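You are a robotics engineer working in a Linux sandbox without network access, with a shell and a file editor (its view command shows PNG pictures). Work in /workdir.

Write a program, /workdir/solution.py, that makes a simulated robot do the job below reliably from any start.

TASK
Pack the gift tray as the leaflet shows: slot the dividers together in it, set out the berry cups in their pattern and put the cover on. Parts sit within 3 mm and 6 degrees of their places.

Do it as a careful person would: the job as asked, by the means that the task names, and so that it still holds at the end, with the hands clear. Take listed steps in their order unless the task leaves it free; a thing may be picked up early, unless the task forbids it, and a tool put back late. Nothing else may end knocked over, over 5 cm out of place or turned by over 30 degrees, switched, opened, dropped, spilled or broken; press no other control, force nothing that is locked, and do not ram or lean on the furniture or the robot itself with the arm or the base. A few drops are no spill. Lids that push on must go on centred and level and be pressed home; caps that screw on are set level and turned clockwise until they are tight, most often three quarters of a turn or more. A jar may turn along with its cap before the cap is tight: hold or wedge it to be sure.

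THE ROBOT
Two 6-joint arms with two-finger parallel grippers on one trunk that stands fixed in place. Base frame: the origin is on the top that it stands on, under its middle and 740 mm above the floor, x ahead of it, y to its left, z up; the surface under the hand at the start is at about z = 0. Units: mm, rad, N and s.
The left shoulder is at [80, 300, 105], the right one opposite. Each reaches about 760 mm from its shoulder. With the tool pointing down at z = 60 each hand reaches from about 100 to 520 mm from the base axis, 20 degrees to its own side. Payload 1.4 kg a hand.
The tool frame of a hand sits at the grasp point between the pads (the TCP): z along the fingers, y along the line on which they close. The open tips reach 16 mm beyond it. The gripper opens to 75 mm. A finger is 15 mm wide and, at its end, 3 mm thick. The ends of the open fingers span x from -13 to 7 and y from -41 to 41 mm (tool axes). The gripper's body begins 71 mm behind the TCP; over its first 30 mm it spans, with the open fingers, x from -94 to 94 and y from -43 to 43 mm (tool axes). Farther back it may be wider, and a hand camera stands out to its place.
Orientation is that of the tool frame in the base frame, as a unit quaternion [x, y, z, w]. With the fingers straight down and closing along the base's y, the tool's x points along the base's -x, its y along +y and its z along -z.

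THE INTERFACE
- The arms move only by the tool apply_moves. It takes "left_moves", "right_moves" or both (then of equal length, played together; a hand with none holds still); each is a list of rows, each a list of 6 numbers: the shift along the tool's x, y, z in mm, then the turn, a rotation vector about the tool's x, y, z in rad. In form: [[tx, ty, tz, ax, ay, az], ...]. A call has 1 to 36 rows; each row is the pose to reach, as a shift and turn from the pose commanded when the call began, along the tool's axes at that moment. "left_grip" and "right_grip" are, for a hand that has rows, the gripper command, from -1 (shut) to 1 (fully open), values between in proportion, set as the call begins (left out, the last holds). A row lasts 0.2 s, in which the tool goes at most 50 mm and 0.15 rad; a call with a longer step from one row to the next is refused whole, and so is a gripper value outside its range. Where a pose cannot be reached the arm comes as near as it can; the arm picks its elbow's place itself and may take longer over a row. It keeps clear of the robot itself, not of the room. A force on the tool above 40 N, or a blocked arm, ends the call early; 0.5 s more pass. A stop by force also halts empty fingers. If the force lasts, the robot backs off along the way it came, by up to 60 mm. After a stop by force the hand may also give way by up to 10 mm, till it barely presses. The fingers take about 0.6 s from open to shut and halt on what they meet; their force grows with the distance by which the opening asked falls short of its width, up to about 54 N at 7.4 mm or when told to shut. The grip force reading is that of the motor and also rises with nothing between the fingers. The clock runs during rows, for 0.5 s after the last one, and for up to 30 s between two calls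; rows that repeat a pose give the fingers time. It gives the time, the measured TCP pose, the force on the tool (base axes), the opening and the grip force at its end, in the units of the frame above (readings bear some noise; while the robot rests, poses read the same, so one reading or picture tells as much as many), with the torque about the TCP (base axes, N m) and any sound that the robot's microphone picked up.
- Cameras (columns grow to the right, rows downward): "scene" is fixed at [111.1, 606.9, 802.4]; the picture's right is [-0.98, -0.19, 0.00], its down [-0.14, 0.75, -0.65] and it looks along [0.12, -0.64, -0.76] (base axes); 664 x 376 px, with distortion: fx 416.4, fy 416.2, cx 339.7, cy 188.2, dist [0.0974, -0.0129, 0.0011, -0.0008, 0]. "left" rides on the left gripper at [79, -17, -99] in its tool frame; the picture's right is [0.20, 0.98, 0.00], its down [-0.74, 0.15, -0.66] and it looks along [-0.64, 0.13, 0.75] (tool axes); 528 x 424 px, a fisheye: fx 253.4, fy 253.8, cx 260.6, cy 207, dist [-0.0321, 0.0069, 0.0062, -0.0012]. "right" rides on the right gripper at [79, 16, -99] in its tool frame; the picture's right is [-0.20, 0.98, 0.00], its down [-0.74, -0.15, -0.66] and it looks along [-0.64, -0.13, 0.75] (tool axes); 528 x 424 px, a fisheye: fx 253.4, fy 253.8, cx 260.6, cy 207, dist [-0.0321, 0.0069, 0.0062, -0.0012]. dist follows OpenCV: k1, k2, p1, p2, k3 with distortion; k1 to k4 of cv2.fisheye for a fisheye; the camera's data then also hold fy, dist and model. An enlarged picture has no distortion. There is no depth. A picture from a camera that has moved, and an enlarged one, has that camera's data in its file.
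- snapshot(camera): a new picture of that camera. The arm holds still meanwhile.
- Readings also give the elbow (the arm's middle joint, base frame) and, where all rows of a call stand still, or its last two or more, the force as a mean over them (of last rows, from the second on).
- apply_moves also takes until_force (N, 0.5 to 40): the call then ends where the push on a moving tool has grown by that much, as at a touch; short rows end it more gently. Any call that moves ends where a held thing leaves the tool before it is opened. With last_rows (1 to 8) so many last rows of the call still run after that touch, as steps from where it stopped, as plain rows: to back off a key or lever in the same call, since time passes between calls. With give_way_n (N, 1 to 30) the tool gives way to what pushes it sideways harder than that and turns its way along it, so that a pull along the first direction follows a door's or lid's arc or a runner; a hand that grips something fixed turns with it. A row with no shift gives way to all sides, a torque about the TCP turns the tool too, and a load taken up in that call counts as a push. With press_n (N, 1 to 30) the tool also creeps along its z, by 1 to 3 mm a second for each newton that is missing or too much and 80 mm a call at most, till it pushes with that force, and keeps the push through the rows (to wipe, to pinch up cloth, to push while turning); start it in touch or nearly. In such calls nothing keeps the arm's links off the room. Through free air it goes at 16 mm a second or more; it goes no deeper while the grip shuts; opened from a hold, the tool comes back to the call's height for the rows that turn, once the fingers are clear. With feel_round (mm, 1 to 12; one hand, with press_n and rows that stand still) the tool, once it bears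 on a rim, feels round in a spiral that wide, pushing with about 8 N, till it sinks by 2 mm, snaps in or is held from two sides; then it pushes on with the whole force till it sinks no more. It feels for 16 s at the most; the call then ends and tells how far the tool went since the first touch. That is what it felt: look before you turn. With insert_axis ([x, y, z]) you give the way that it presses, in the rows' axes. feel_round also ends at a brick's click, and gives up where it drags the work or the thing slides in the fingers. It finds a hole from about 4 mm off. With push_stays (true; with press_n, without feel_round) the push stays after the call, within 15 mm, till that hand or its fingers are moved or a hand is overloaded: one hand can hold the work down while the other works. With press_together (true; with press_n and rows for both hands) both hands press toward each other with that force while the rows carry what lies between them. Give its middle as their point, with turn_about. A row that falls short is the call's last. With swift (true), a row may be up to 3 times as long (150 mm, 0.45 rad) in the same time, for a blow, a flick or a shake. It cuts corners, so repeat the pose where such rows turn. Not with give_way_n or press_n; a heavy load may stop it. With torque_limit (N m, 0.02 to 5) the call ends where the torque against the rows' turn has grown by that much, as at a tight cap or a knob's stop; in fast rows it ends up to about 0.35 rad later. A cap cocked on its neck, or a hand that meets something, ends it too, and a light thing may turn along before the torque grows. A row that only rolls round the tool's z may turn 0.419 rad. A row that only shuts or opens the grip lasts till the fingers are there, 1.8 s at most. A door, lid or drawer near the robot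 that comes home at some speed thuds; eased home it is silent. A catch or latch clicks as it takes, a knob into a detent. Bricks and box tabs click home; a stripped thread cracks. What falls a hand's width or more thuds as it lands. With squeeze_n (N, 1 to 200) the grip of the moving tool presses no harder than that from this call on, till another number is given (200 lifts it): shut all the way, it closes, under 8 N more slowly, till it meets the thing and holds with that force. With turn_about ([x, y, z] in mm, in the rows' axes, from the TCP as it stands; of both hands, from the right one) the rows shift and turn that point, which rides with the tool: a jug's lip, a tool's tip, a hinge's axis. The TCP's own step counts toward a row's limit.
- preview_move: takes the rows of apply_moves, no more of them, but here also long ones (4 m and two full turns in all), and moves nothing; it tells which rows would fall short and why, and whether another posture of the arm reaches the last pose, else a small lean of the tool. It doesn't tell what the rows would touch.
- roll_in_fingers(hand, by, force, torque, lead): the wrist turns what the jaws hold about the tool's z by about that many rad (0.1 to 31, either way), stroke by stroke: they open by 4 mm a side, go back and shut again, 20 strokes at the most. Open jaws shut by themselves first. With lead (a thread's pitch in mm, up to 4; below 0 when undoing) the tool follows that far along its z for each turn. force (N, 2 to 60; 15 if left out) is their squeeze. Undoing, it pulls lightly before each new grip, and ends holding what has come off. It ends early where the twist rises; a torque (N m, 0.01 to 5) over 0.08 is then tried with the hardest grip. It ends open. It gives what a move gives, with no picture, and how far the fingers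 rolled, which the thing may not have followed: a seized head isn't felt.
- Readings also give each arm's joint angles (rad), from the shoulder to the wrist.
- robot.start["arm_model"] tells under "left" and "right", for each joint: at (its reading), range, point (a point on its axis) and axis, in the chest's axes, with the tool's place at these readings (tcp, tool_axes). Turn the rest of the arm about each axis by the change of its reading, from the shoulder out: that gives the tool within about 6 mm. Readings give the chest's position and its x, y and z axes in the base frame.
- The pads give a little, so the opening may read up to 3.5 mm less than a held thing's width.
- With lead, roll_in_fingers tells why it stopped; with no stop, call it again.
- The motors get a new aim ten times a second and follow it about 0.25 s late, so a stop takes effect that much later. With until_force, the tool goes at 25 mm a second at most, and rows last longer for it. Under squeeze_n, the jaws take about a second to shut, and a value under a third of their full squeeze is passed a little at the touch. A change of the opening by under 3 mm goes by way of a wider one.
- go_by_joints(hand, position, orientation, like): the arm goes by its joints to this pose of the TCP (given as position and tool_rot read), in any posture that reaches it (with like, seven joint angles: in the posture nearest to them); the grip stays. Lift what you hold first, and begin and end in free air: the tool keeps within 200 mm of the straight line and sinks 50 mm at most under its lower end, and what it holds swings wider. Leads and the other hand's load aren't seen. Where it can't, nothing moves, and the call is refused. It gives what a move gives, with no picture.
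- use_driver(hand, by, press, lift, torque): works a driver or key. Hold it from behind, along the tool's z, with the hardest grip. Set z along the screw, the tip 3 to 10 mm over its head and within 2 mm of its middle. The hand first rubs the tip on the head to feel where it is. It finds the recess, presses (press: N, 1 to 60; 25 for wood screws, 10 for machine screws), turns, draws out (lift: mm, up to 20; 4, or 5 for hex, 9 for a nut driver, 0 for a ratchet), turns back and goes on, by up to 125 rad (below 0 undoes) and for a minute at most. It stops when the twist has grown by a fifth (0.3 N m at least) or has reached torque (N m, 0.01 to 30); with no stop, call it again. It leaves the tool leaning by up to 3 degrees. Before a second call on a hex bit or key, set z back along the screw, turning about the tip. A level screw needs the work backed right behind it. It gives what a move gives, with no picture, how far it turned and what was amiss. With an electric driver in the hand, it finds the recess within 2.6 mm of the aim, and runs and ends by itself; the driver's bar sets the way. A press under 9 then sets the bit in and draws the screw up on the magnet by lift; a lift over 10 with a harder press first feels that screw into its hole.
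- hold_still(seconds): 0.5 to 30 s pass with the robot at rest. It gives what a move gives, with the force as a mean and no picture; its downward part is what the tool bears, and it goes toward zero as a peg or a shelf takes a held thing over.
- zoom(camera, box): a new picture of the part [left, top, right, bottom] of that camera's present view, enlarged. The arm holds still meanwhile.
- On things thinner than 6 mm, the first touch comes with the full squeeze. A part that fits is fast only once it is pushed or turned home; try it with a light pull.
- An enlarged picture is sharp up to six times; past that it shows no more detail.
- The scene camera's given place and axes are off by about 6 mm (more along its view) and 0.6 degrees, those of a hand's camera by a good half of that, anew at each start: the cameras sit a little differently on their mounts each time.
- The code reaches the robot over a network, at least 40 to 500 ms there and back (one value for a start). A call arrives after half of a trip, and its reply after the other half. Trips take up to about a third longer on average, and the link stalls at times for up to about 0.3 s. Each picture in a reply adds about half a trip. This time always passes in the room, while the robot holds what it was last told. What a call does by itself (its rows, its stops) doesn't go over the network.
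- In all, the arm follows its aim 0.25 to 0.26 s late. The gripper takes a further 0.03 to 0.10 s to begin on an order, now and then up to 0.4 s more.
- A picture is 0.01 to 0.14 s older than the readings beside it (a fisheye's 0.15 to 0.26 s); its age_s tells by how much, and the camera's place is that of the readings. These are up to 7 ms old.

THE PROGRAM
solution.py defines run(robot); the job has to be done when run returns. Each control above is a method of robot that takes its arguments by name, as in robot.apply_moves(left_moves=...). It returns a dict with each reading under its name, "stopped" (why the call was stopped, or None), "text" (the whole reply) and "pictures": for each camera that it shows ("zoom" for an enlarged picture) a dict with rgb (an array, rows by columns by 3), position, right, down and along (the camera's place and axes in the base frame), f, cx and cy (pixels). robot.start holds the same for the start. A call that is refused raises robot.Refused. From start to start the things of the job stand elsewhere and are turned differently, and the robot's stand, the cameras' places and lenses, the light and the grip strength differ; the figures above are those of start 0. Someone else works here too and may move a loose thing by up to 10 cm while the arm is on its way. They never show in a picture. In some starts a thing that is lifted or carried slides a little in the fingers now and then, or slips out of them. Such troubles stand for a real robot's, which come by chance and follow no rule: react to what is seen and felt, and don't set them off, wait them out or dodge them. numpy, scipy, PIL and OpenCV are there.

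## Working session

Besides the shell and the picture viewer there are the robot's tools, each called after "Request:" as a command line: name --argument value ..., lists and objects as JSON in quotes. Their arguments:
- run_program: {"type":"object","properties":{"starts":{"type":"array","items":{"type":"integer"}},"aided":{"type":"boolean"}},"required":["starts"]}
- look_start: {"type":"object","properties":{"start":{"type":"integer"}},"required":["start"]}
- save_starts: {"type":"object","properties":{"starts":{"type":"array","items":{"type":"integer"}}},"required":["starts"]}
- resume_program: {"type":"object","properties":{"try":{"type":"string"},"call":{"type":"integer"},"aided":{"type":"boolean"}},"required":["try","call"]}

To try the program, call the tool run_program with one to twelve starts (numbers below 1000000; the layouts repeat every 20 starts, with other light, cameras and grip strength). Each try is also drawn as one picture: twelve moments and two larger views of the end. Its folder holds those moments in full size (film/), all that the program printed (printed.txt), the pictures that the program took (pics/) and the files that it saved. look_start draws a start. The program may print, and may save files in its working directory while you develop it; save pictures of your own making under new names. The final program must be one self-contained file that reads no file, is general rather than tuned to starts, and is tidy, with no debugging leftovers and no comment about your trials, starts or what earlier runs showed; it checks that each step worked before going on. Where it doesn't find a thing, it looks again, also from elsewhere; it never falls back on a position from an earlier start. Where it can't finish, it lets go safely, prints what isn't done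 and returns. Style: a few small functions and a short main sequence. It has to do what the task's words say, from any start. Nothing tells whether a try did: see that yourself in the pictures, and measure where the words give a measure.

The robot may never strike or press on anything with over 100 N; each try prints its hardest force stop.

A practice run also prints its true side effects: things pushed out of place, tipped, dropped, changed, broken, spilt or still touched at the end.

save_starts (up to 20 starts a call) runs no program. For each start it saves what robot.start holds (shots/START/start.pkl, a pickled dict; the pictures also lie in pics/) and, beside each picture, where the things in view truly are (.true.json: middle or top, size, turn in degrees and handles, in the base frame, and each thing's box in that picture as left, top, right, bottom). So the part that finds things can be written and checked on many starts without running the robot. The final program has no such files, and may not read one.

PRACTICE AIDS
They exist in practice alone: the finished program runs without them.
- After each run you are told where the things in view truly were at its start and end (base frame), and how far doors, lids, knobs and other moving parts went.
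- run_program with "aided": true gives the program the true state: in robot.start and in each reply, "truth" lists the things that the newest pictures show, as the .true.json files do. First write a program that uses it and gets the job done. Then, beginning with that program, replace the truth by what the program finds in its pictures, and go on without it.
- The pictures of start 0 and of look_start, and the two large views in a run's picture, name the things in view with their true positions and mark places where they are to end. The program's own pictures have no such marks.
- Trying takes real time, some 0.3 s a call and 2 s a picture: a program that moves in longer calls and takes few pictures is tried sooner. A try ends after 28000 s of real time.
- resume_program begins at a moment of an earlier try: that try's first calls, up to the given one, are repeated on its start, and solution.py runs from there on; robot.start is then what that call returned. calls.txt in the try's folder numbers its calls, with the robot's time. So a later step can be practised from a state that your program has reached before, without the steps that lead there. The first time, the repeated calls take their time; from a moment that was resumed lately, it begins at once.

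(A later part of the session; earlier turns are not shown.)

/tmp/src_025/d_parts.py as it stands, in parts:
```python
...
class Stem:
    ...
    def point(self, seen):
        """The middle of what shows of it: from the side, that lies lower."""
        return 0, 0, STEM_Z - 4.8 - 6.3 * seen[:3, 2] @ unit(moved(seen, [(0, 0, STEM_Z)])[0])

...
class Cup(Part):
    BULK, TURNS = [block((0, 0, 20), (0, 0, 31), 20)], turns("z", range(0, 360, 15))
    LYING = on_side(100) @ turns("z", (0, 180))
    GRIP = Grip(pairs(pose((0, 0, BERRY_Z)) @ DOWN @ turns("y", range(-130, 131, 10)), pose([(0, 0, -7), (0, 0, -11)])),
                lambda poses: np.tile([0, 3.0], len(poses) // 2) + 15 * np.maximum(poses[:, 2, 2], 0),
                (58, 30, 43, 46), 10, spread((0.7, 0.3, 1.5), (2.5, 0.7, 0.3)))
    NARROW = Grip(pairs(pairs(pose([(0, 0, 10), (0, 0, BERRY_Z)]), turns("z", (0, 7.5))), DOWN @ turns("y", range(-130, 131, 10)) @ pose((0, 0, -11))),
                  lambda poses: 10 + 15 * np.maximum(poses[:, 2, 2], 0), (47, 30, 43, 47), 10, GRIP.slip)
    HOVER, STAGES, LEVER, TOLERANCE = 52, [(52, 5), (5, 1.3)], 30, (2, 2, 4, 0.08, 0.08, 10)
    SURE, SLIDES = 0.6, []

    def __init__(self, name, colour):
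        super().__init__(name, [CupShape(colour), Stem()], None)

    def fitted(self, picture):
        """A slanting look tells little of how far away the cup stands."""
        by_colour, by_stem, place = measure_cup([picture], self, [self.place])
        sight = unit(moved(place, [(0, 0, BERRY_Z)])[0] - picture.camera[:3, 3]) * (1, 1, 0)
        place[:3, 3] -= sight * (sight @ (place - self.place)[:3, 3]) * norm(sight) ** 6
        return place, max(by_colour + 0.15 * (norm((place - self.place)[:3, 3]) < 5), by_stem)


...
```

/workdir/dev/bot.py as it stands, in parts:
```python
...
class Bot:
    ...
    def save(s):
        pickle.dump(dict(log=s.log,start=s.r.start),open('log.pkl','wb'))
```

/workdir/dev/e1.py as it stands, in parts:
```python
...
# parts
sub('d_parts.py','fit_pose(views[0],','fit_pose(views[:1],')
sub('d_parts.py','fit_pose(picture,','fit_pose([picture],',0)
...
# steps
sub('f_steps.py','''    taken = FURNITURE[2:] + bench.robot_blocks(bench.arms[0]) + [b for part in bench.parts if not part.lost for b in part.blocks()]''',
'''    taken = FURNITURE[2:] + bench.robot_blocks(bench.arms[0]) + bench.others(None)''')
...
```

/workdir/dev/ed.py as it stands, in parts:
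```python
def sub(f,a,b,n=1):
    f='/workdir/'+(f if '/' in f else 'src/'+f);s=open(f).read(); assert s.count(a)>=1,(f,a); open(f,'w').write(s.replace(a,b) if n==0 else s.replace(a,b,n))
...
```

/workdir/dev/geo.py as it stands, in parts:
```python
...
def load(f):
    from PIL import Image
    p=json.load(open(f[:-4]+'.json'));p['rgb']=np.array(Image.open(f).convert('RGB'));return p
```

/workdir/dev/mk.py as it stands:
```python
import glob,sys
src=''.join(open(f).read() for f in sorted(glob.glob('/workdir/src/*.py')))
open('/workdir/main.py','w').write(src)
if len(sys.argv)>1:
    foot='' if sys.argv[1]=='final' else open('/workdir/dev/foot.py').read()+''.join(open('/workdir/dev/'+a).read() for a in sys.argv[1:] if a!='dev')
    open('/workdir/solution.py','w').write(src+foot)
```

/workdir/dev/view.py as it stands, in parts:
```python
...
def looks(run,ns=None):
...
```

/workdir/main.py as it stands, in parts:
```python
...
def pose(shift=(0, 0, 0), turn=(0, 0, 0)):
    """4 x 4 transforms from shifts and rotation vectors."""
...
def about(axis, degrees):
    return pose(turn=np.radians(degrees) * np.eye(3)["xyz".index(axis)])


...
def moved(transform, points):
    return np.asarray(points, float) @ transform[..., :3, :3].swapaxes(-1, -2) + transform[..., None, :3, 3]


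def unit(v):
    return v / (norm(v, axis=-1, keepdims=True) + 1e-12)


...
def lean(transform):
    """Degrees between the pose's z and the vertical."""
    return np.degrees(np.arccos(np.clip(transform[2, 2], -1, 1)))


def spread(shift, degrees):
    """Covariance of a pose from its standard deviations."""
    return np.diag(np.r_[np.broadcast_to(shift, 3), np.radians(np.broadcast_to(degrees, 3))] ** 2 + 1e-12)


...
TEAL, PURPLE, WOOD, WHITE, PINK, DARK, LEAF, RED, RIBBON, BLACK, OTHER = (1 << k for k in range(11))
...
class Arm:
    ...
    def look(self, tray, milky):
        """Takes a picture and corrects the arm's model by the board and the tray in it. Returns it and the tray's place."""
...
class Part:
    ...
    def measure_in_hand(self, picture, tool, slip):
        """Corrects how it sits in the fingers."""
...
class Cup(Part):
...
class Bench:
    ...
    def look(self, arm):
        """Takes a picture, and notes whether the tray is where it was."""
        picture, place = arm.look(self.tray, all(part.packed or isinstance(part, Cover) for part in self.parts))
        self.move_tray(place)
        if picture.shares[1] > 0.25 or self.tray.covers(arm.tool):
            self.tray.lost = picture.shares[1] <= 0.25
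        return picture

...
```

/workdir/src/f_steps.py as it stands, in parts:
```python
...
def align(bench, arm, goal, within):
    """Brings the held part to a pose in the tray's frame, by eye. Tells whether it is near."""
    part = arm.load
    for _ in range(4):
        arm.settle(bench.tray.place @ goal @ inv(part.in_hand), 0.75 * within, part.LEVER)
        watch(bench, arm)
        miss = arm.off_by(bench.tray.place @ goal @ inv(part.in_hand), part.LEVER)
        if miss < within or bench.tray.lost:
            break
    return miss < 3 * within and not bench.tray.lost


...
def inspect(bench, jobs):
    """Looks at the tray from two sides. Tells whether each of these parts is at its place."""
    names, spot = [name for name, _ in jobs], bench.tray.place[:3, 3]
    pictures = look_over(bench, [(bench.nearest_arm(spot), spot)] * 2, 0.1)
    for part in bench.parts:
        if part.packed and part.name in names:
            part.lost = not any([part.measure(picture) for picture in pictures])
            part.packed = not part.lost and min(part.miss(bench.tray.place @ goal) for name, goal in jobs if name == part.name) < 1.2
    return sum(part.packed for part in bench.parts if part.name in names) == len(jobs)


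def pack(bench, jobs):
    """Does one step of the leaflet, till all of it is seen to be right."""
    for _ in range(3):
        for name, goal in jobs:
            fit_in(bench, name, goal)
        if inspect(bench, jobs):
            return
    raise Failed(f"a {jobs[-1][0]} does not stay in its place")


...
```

```bash
cd /workdir/dev; cat > t64.py <<'E'
# what happens between the last look at the held cup and the look after it is let go
from view import *
R=[]
for run in sys.argv[1:]:
    L=pickle.load(open('/workdir/runs/'+run+'/log.pkl','rb'))['log'];last=None;look=None;calls={e['n']:e for e in L if e['kind']=='call'}
    for i,e in enumerate(L):
        if e['kind']=='look': look=e
        if e['kind']=='hand' and 'cup' in e['name']: last=(e,look)
        elif e['kind']=='measure' and last and e['name']==last[0]['name']:
            h,lk=last;last=None
            if e['n']-h['n']>4 or abs(e['place'][:2,3]).max()>80: continue
            s=lk['side'];rd=lambda n:pose(calls[n]['r'][s+'_position'],Rotation.from_quat(calls[n]['r'][s+'_tool_rot']).as_rotvec())
            goal=moved(look['tray'],[np.round(moved(inv(look['tray']),[e['place'][:3,3]])[0]/57)*57])[0][:2]
            A=np.array([unit(lk['tool'][:2,0]),unit(lk['tool'][:2,1])])
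            n=h['n'];at=lambda k:(lk['tool']@inv(rd(n))@rd(k)@h['in_hand'])
            mid=lambda T:moved(T,[(0,0,0)])[0]
            down,opened=mid(at(n+1)),mid(at(n+2))
            T=look['truth'];S=np.array([t['centre'] for t in T if 'strip' in t['name'] and t['centre'][2]==31]);tr=[t for t in T if t['name']=='gift tray']
            c=np.mean([*S[:,:2],tr[0]['centre'][:2]],0)-look['tray'][:2,3]
            t=min((t for t in T if 'cup' in t['name']),key=lambda t:norm(t['centre'][:2]-c-goal));true=np.array(t['centre'][:2])-c
            t0=min((t for t in lk['truth'] if 'cup' in t['name']),key=lambda t:norm(t['centre'][:2]-c-goal));true0=np.array(t0['centre'][:2])-c
            tilt=np.degrees(np.arcsin(lk['tool'][2,0]));up=A@h['place'][:2,2]*57.3
            R.append([tilt,*(A@(h['place'][:2,3]-goal)),*(A@(moved(h['place'],[(0,0,25)])[0][:2]-true0)),*(A@(down[:2]-goal)),down[2],*(A@(opened[:2]-goal)),opened[2],*(A@(true-goal)),*(A@(true-true0)),*up,t0['tilt'],t0['centre'][2]-42-h['place'][2,3]+17])
R=np.array(R);np.save('/tmp/r64.npy',R)
print('tilt | hover est-goal | hover est-true | down-goal z | opened-goal z | true final | true final-hover | est tilt | true tilt, true z - est z')
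for lo,hi in ((-25,-15),(-15,-5),(-5,5),(5,15),(15,25)):
    A=R[(R[:,0]>lo)&(R[:,0]<=hi)]
    if len(A): print(len(A),'mean',A.mean(0).round(1));print('   sd  ',A.std(0).round(1))
E
python t64.py $(ls ../runs | grep -E '^025|^023')
```

```text
Traceback (most recent call last):
  File "/workdir/dev/t64.py", line 17, in <module>
    down,opened=mid(at(n+1)),mid(at(n+2))
                    ~~^^^^^
  File "/workdir/dev/t64.py", line 15, in <lambda>
    n=h['n'];at=lambda k:(lk['tool']@inv(rd(n))@rd(k)@h['in_hand'])
                                         ~~^^^
  File "/workdir/dev/t64.py", line 12, in <lambda>
    s=lk['side'];rd=lambda n:pose(calls[n]['r'][s+'_position'],Rotation.from_quat(calls[n]['r'][s+'_tool_rot']).as_rotvec())
                                  ~~~~~~~~~~~~~^^^^^^^^^^^^^^^
KeyError: 'right_position'
```

```bash
cd /workdir/dev; sed -i "s/inv(rd(n))/inv(rd(max(k for k in calls if k<n and s+'_position' in calls[k]['r'])))/" t64.py; python t64.py $(ls ../runs | grep -E '^025|^023')
```

```text
tilt | hover est-goal | hover est-true | down-goal z | opened-goal z | true final | true final-hover | est tilt | true tilt, true z - est z
39 mean [-19.7   0.1  -0.4   0.2  -0.2   0.3  -0.1  16.9   0.1  -0.1  16.8   0.1   0.    0.3   0.2  -0.1   0.2   1.3   0.5]
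   sd   [0.3 0.5 0.7 0.9 0.6 0.7 0.6 0.8 0.7 0.6 0.8 1.3 1.  0.9 1.1 0.2 0.6 1.1 0.8]
82 mean [-9.6  0.2 -0.1  0.3 -0.2  0.1  0.1 17.  -0.   0.1 16.9 -0.1  0.4  0.1  0.3 -0.1  0.1  1.4  0.4]
   sd   [0.4 0.5 0.6 0.8 0.5 0.8 0.7 0.6 0.7 0.6 0.6 1.1 1.  1.  1.  0.2 0.7 1.1 0.8]
44 mean [ 0.3  0.   0.1  0.4 -0.1 -0.   0.  17.  -0.1  0.  17.  -0.4  0.3 -0.1  0.  -0.  -0.   1.   0.3]
   sd   [0.4 0.5 0.6 0.5 0.5 0.6 0.8 0.4 0.6 0.8 0.4 0.8 1.1 0.7 1.  0.2 0.4 0.8 0.5]
13 mean [ 9.9 -0.2  0.  -0.2  0.   0.  -0.  16.8  0.1  0.  16.8 -0.  -0.2 -0.1 -0.2  0.  -0.1  0.7  0.2]
   sd   [0.2 0.5 0.6 0.7 0.5 0.6 0.9 0.6 0.4 0.9 0.6 0.7 0.7 0.4 0.9 0.1 0.3 0.5 0.6]
5 mean [20.4 -0.3  0.  -0.1  0.2  0.7 -0.2 16.6  0.6  0.1 16.6  0.7 -0.5  0.8 -0.4  0.1 -0.   0.4  0.3]
   sd   [0.2 0.3 0.6 0.4 0.2 0.1 0.7 0.5 0.1 0.9 0.5 0.6 0.7 0.5 0.9 0.1 0.2 0.5 0.5]
```

```bash
cd /workdir/dev; cat >> t63.py <<'E'
A=np.array([r[2:8] for r in R]);A=A[norm(A[:,:2],axis=1)<4]
for lo in np.arange(0.1,0.8,0.1):
    B=A[(A[:,5]>=lo)&(A[:,5]<lo+.1)]
    if len(B): print('%.1f'%lo,len(B),B[:,2:5].mean(0),B[:,2:4].std(0))
E
python t63.py $(ls ../runs | grep -E '^025|^023') | tail -7
cat > t65.py <<'E'
# does the offset at the grip foretell where the cup ends?
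from view import *
R=[]
for run in sys.argv[1:]:
    L=pickle.load(open('/workdir/runs/'+run+'/log.pkl','rb'))['log'];last=None;look=None;calls={e['n']:e for e in L if e['kind']=='call'};meas={};off=None
    for i,e in enumerate(L):
        if e['kind']=='look': look=e
        if e['kind']=='call' and e['kw'].get('squeeze_n')==10:
            s=look['side'];rd=lambda n:pose(calls[n]['r'][s+'_position'],Rotation.from_quat(calls[n]['r'][s+'_tool_rot']).as_rotvec())
            tool=look['tool']@inv(rd(max(k for k in calls if k<look['n'] and s+'_position' in calls[k]['r'])))@rd(e['n'])
            c=[m for m in meas.get(look['n'],[]) if 'cup' in m['name']]
            off=None
            if c:
                m=min(c,key=lambda m:norm((m['place']-tool)[:2,3]))
                if lean(m['place'])<5: off=moved(inv(tool)@m['place'],[(0,0,35)])[0]
        if e['kind']=='measure': meas.setdefault(e['n'],[]).append(e)
        if e['kind']=='hand' and 'cup' in e['name']: last=(e,look)
        elif e['kind']=='measure' and last and e['name']==last[0]['name']:
            h,lk=last;last=None
            if e['n']-h['n']>4 or abs(e['place'][:2,3]).max()>80 or off is None: continue
            goal=moved(look['tray'],[np.round(moved(inv(look['tray']),[e['place'][:3,3]])[0]/57)*57])[0][:2]
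            A=np.array([unit(lk['tool'][:2,0]),unit(lk['tool'][:2,1])])
            T=look['truth'];S=np.array([t['centre'] for t in T if 'strip' in t['name'] and t['centre'][2]==31]);tr=[t for t in T if t['name']=='gift tray']
            c=np.mean([*S[:,:2],tr[0]['centre'][:2]],0)-look['tray'][:2,3]
            t=min((t for t in T if 'cup' in t['name']),key=lambda t:norm(t['centre'][:2]-c-goal));true=np.array(t['centre'][:2])-c
            R.append([*off[:2],*moved(h['in_hand'],[(0,0,0)])[0][:2]-moved(h['in_hand'],[(0,0,35)])[0][:2]*0,moved(h['in_hand'],[(0,0,35)])[0][1],*(A@(true-goal)),*(A@(h['place'][:2,3]-goal))])
R=np.array(R);print(len(R));print('off x y | base in hand x y | berry y | true final x y | hover x y');print(R.mean(0),R.std(0));print(np.corrcoef(R.T))
X=np.c_[R[:,[1,3,4,8]],np.ones(len(R))];w=np.linalg.lstsq(X,R[:,6],rcond=None)[0];print(w,(R[:,6]-X@w).std())
E
python t65.py $(ls ../runs | grep -E '^025|^023')
```

```text
0.1 30 [ -0.13  -0.03 213.04] [0.4  0.46]
0.2 61 [ -0.19  -0.08 212.06] [0.44 0.55]
0.3 91 [ -0.19   0.04 210.23] [0.42 0.5 ]
0.4 151 [ -0.36  -0.14 208.22] [0.42 0.5 ]
0.5 160 [ -0.68  -0.09 195.82] [0.42 0.45]
0.6 125 [ -0.65  -0.27 201.57] [0.59 0.56]
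0.7 23 [ -0.42  -0.37 229.32] [0.74 0.55]
183
off x y | base in hand x y | berry y | true final x y | hover x y
[ 0.28 -0.22  4.25 -0.19  0.01 -0.1   0.23  0.11 -0.12] [1.36 1.33 5.79 0.87 0.31 1.05 1.06 0.51 0.65]
[[ 1.   -0.06  0.14 -0.09  0.02  0.14 -0.   -0.03 -0.02]
 [-0.06  1.   -0.02  0.08 -0.    0.09  0.01 -0.02 -0.17]
 [ 0.14 -0.02  1.   -0.08  0.01  0.02  0.09  0.21 -0.23]
 [-0.09  0.08 -0.08  1.   -0.46  0.16 -0.46  0.03  0.11]
 [ 0.02 -0.    0.01 -0.46  1.   -0.09  0.23 -0.   -0.02]
 [ 0.14  0.09  0.02  0.16 -0.09  1.   -0.05  0.02 -0.02]
 [-0.    0.01  0.09 -0.46  0.23 -0.05  1.   -0.01  0.15]
 [-0.03 -0.02  0.21  0.03 -0.    0.02 -0.01  1.   -0.08]
 [-0.02 -0.17 -0.23  0.11 -0.02 -0.02  0.15 -0.08  1.  ]]
[ 0.06 -0.58  0.03  0.35  0.17] 0.9130227259175413
```

```bash
cd /workdir/dev; python mk.py; cat > t66.py <<'E'
# replay of the last in-hand looks with other priors, against the true final place
from view import *
P=[spread((0.7,0.3,1.5),(2.5,0.7,0.3)),spread((0.7,0.7,1.5),(0.7,0.7,0.3)),spread((1,1,1.5),(0.3,0.3,0.3)),spread((0.7,0.3,1.5),(0.3,0.7,0.3)),spread((0.7,0.05,1.5),(0.05,0.7,0.3)),spread((1.5,1,1.5),(1,1.5,0.3)),spread((1.5,1,.5),(1,1.5,0.3))]
R=[]
for run in sys.argv[1:]:
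    L=pickle.load(open('/workdir/runs/'+run+'/log.pkl','rb'))['log'];seq=[];look=None;jobs=[]
    for i,e in enumerate(L):
        if e['kind']=='look': look=e
        if e['kind']=='call' and 'squeeze_n' in e['kw'] and e['kw']['squeeze_n']==10: seq=[]
        if e['kind']=='hand' and 'cup' in e['name']: seq.append((e,look))
        elif e['kind']=='measure' and seq and e['name']==seq[-1][0]['name']:
            s,seq=seq,[]
            if e['n']-s[-1][0]['n']>4 or abs(e['place'][:2,3]).max()>80: continue
            jobs.append((s,e,look))
    pics={p.n:p for p in looks(run,[h['n'] for s,_,_ in jobs for h,_ in s])}
    for s,e,look in jobs:
        h,lk=s[-1];goal=moved(look['tray'],[np.round(moved(inv(look['tray']),[e['place'][:3,3]])[0]/57)*57])[0][:2]
        A=np.array([unit(lk['tool'][:2,0]),unit(lk['tool'][:2,1])])
        T=look['truth'];S=np.array([t['centre'] for t in T if 'strip' in t['name'] and t['centre'][2]==31]);tr=[t for t in T if t['name']=='gift tray']
        c=np.mean([*S[:,:2],tr[0]['centre'][:2]],0)-look['tray'][:2,3]
        t=min((t for t in T if 'cup' in t['name']),key=lambda t:norm(t['centre'][:2]-c-goal));true=np.array(t['centre'][:2])-c
        t0=min((t for t in lk['truth'] if 'cup' in t['name']),key=lambda t:norm(t['centre'][:2]-c-goal))
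        first=s[0][0]['in_hand'];z=first[:3,2];a=np.round(np.degrees(np.arctan2(z[0],-z[2]))/10)*10
        start=pose(moved(first,[(0,0,35)])[0]*(1,0,1))@about('y',180-a)@pose((0,0,-35))
        row=[]
        for slip in P:
            cup=Cup(h['name'],dict(d=DARK,w=WHITE,p=PINK)[h['name'][0]]);cup.in_hand=start
            for hh,ll in s: cup.measure_in_hand(pics[hh['n']],ll['tool'],slip)
            row.append([*(A@(moved(cup.place,[(0,0,0),(0,0,20),(0,0,35)])[:,:2]-true).T).T.ravel(),lean(cup.place)-t0['tilt'],cup.place[2,3]+25-t0['centre'][2]])
        R.append(row)
R=np.array(R);np.save('/tmp/r66.npy',R);print(len(R))
for k in range(len(P)): print(k,'mean',R[:,k].mean(0),'sd',R[:,k].std(0))
E
time python t66.py $(ls ../runs | grep -E '^025|^023')
```

```text
183
0 mean [ 0.11 -0.34  0.07 -0.32  0.04 -0.3  -0.65 -0.51] sd [1.24 1.15 1.24 1.07 1.25 1.03 0.94 0.77]
1 mean [ 0.08 -0.13  0.03 -0.2  -0.01 -0.25 -0.19 -0.55] sd [1.19 1.22 1.19 0.97 1.2  0.93 1.06 0.76]
2 mean [ 0.05 -0.08 -0.04 -0.17 -0.11 -0.23  0.05 -0.68] sd [1.22 1.33 1.24 0.99 1.26 0.92 1.03 0.84]
3 mean [ 0.17 -0.12  0.14 -0.2   0.12 -0.26 -0.05 -0.43] sd [1.24 1.17 1.26 0.93 1.28 0.95 1.04 0.84]
4 mean [ 0.5  -0.17  0.51 -0.26  0.52 -0.32  0.1   0.06] sd [1.8  1.07 1.91 0.99 1.99 1.15 1.04 1.57]
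5 mean [-0.   -0.15 -0.05 -0.21 -0.08 -0.25 -0.11 -0.64] sd [1.27 1.22 1.25 0.99 1.26 0.95 1.12 0.82]
6 mean [ 0.13 -0.17  0.13 -0.22  0.13 -0.26 -0.11 -0.45] sd [1.35 1.25 1.32 1.01 1.33 0.97 1.13 0.88]
real	1m11.190s
user	1m10.094s
sys	0m0.464s
```

```bash
cd /workdir/dev; python - <<'E'
from ed import *
sub('d_parts.py','STEM_Z - 4.8 - 6.3','STEM_Z - 5.6 - 6.3')
sub('d_parts.py','spread((0.7, 0.3, 1.5), (2.5, 0.7, 0.3))','spread((0.7, 0.3, 1.5), (0.5, 0.7, 0.3))')
E
cat ed.py; grep -n "STEM_Z - \|0.7, 0.3, 1.5" ../src/d_parts.py
cat > score.py <<'E'
# final true errors of an aided run
import sys,pickle,numpy as np
for run in sys.argv[1:]:
    L=pickle.load(open('/workdir/runs/'+run+'/log.pkl','rb'))['log'];T=[e for e in L if e['kind']=='look'][-1]['truth']
    if not T: continue
    tr=[t for t in T if t['name']=='gift tray']
    S=np.array([t['centre'] for t in T if 'strip' in t['name'] and t['centre'][2]==31])
    if not tr or len(S)<4: print(run,'incomplete');continue
    tr=tr[0];c=np.mean([*S[:,:2],tr['centre'][:2]],0);a=np.radians((tr['yaw']+45)%90-45);R=np.array([[np.cos(a),np.sin(a)],[-np.sin(a),np.cos(a)]])
    out={}
    for t in T:
        p=R@(t['centre'][:2]-c)
        if 'cup' in t['name']: out.setdefault('cups',[]).append(round(float(np.linalg.norm(p-np.round(p/57).clip(-1,1)*57)),1))
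        if 'cover' in t['name']: out['cover']=(round(float(np.linalg.norm(p)),1),(t['yaw']-tr['yaw']+45)%90-45,t['centre'][2],t['tilt'])
    print(run,'tray',tr['centre'],tr['yaw'],'cups',sorted(out.get('cups',[]))[::-1],'cover',out.get('cover'))
E
python score.py $(ls ../runs | grep -E '^025|^023'); python mk.py dev
```

```text
def sub(f,a,b,n=1):
    f='/workdir/'+(f if '/' in f else 'src/'+f);s=open(f).read(); assert s.count(a)>=1,(f,a); open(f,'w').write(s.replace(a,b) if n==0 else s.replace(a,b,n))
def between(f,a,b,new):
    f='/workdir/'+(f if '/' in f else 'src/'+f);s=open(f).read(); i=s.index(a); j=s.index(b,i) if b else len(s); open(f,'w').write(s[:i]+new+s[j:])
20:        return 0, 0, STEM_Z - 5.6 - 6.3 * seen[:3, 2] @ unit(moved(seen, [(0, 0, STEM_Z)])[0])
289:                (58, 30, 43, 46), 10, spread((0.7, 0.3, 1.5), (0.5, 0.7, 0.3)))
023_start40 tray [291.0, -20.0, 29.0] -90.0 cups [2.5, 1.4, 1.2, 1.2, 1.2, 0.8, 0.8, 0.8, 0.3] cover (1.2, 0.0, 61.0, 0)
023_start42 tray [290.0, 77.0, 29.0] -90.0 cups [2.1, 2.1, 2.0, 1.9, 1.6, 1.1, 1.1, 0.6, 0.4] cover (1.6, 0.0, 61.0, 0)
023_start44 tray [291.0, 179.0, 29.0] -90.0 cups [3.0, 1.4, 1.4, 1.0, 1.0, 1.0, 1.0, 1.0, 0.0] cover (1.4, 0.0, 61.0, 0)
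023_start48 tray [240.0, 130.0, 29.0] -90.0 cups [379.3, 364.5, 361.4, 312.1, 297.2, 2.3, 1.8, 1.6, 0.6] cover (357.3, 1.0, 56.0, 0)
023_start51 tray [290.0, 181.0, 29.0] -90.0 cups [1.9, 1.6, 1.3, 0.6, 0.6, 0.6, 0.4, 0.4, 0.4] cover (0.4, 0.0, 61.0, 0)
023_start52 tray [289.0, 81.0, 29.0] -90.0 cups [360.9, 356.8, 300.0, 285.1, 183.4, 156.6, 139.9, 122.5, 89.5] cover (277.2, 0.0, 56.0, 0)
023_start54 incomplete
023_start55 tray [291.0, 180.0, 29.0] -90.0 cups [2.2, 1.8, 1.4, 1.4, 1.4, 1.2, 1.1, 0.8, 0.8] cover (1.2, 0.0, 61.0, 0)
023_start56 tray [289.0, 79.0, 29.0] -90.0 cups [2.1, 1.5, 1.5, 1.5, 0.7, 0.6, 0.6, 0.6, 0.6] cover (0.7, 0.0, 61.0, 0)
023_start58 tray [290.0, 180.0, 29.0] -90.0 cups [367.5, 346.7, 327.5, 1.6, 1.4, 1.3, 1.3, 0.4, 0.4] cover (356.8, 2.0, 56.0, 0)
025_start48 tray [240.0, 130.0, 29.0] -90.0 cups [379.0, 363.8, 311.9, 297.3, 259.0, 1.3, 1.0, 1.0, 0.2] cover (357.8, 1.0, 56.0, 0)
025_start52 tray [290.0, 80.0, 29.0] -90.0 cups [1.6, 1.6, 1.5, 1.5, 1.5, 1.5, 0.7, 0.7, 0.6] cover (1.5, 0.0, 61.0, 0)
025_start54 tray [290.0, 180.0, 29.0] -90.0 cups [1.7, 1.4, 1.4, 1.2, 1.2, 1.2, 0.3, 0.3, 0.3] cover (1.4, 0.0, 61.0, 0)
025_start58 tray [290.0, 181.0, 29.0] -90.0 cups [1.7, 1.4, 1.2, 1.2, 1.2, 1.2, 1.2, 0.8, 0.3] cover (1.1, 0.0, 61.0, 0)
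025_start63 tray [289.0, -220.0, 29.0] -90.0 cups [1.6, 1.4, 1.4, 0.9, 0.9, 0.6, 0.6, 0.4, 0.4] cover (0.4, 0.0, 61.0, 0)
025_start68 tray [240.0, 130.0, 29.0] -90.0 cups [2.9, 1.8, 1.8, 0.9, 0.6, 0.6, 0.6, 0.6, 0.6] cover (1.0, 0.0, 61.0, 0)
025_start70 tray [291.0, -20.0, 29.0] -90.0 cups [2.3, 1.6, 1.4, 1.3, 0.9, 0.9, 0.6, 0.6, 0.6] cover (1.0, 1.0, 61.0, 0)
025_start73 tray [290.0, 81.0, 29.0] -90.0 cups [2.0, 1.4, 1.4, 0.8, 0.8, 0.8, 0.3, 0.3, 0.3] cover (1.1, 0.0, 61.0, 0)
025_start77 tray [289.0, 181.0, 29.0] -90.0 cups [1.9, 1.8, 1.6, 1.3, 0.9, 0.9, 0.9, 0.4, 0.4] cover (1.3, 0.0, 61.0, 0)
025_start78 tray [290.0, 180.0, 29.0] -90.0 cups [2.3, 2.0, 2.0, 1.3, 1.3, 1.2, 1.0, 1.0, 0.2] cover (1.3, 0.0, 61.0, 0)
```

```bash
cd /workdir/dev; python - <<'E'
from ed import *
sub('f_steps.py','if name == part.name) < 1.2','if name == part.name) < 1.1')
sub('f_steps.py','''    for _ in range(3):
        for name, goal in jobs:''','''    for _ in range(4):
        for name, goal in jobs:''')
E
python mk.py dev; rm -rf /tmp/src_026; cp -r ../src /tmp/src_026; df -h /workdir | tail -1; du -sh ../runs
```

```text
/dev/vda        252G  4.1G   78G   5% /
2.6G	../runs
```

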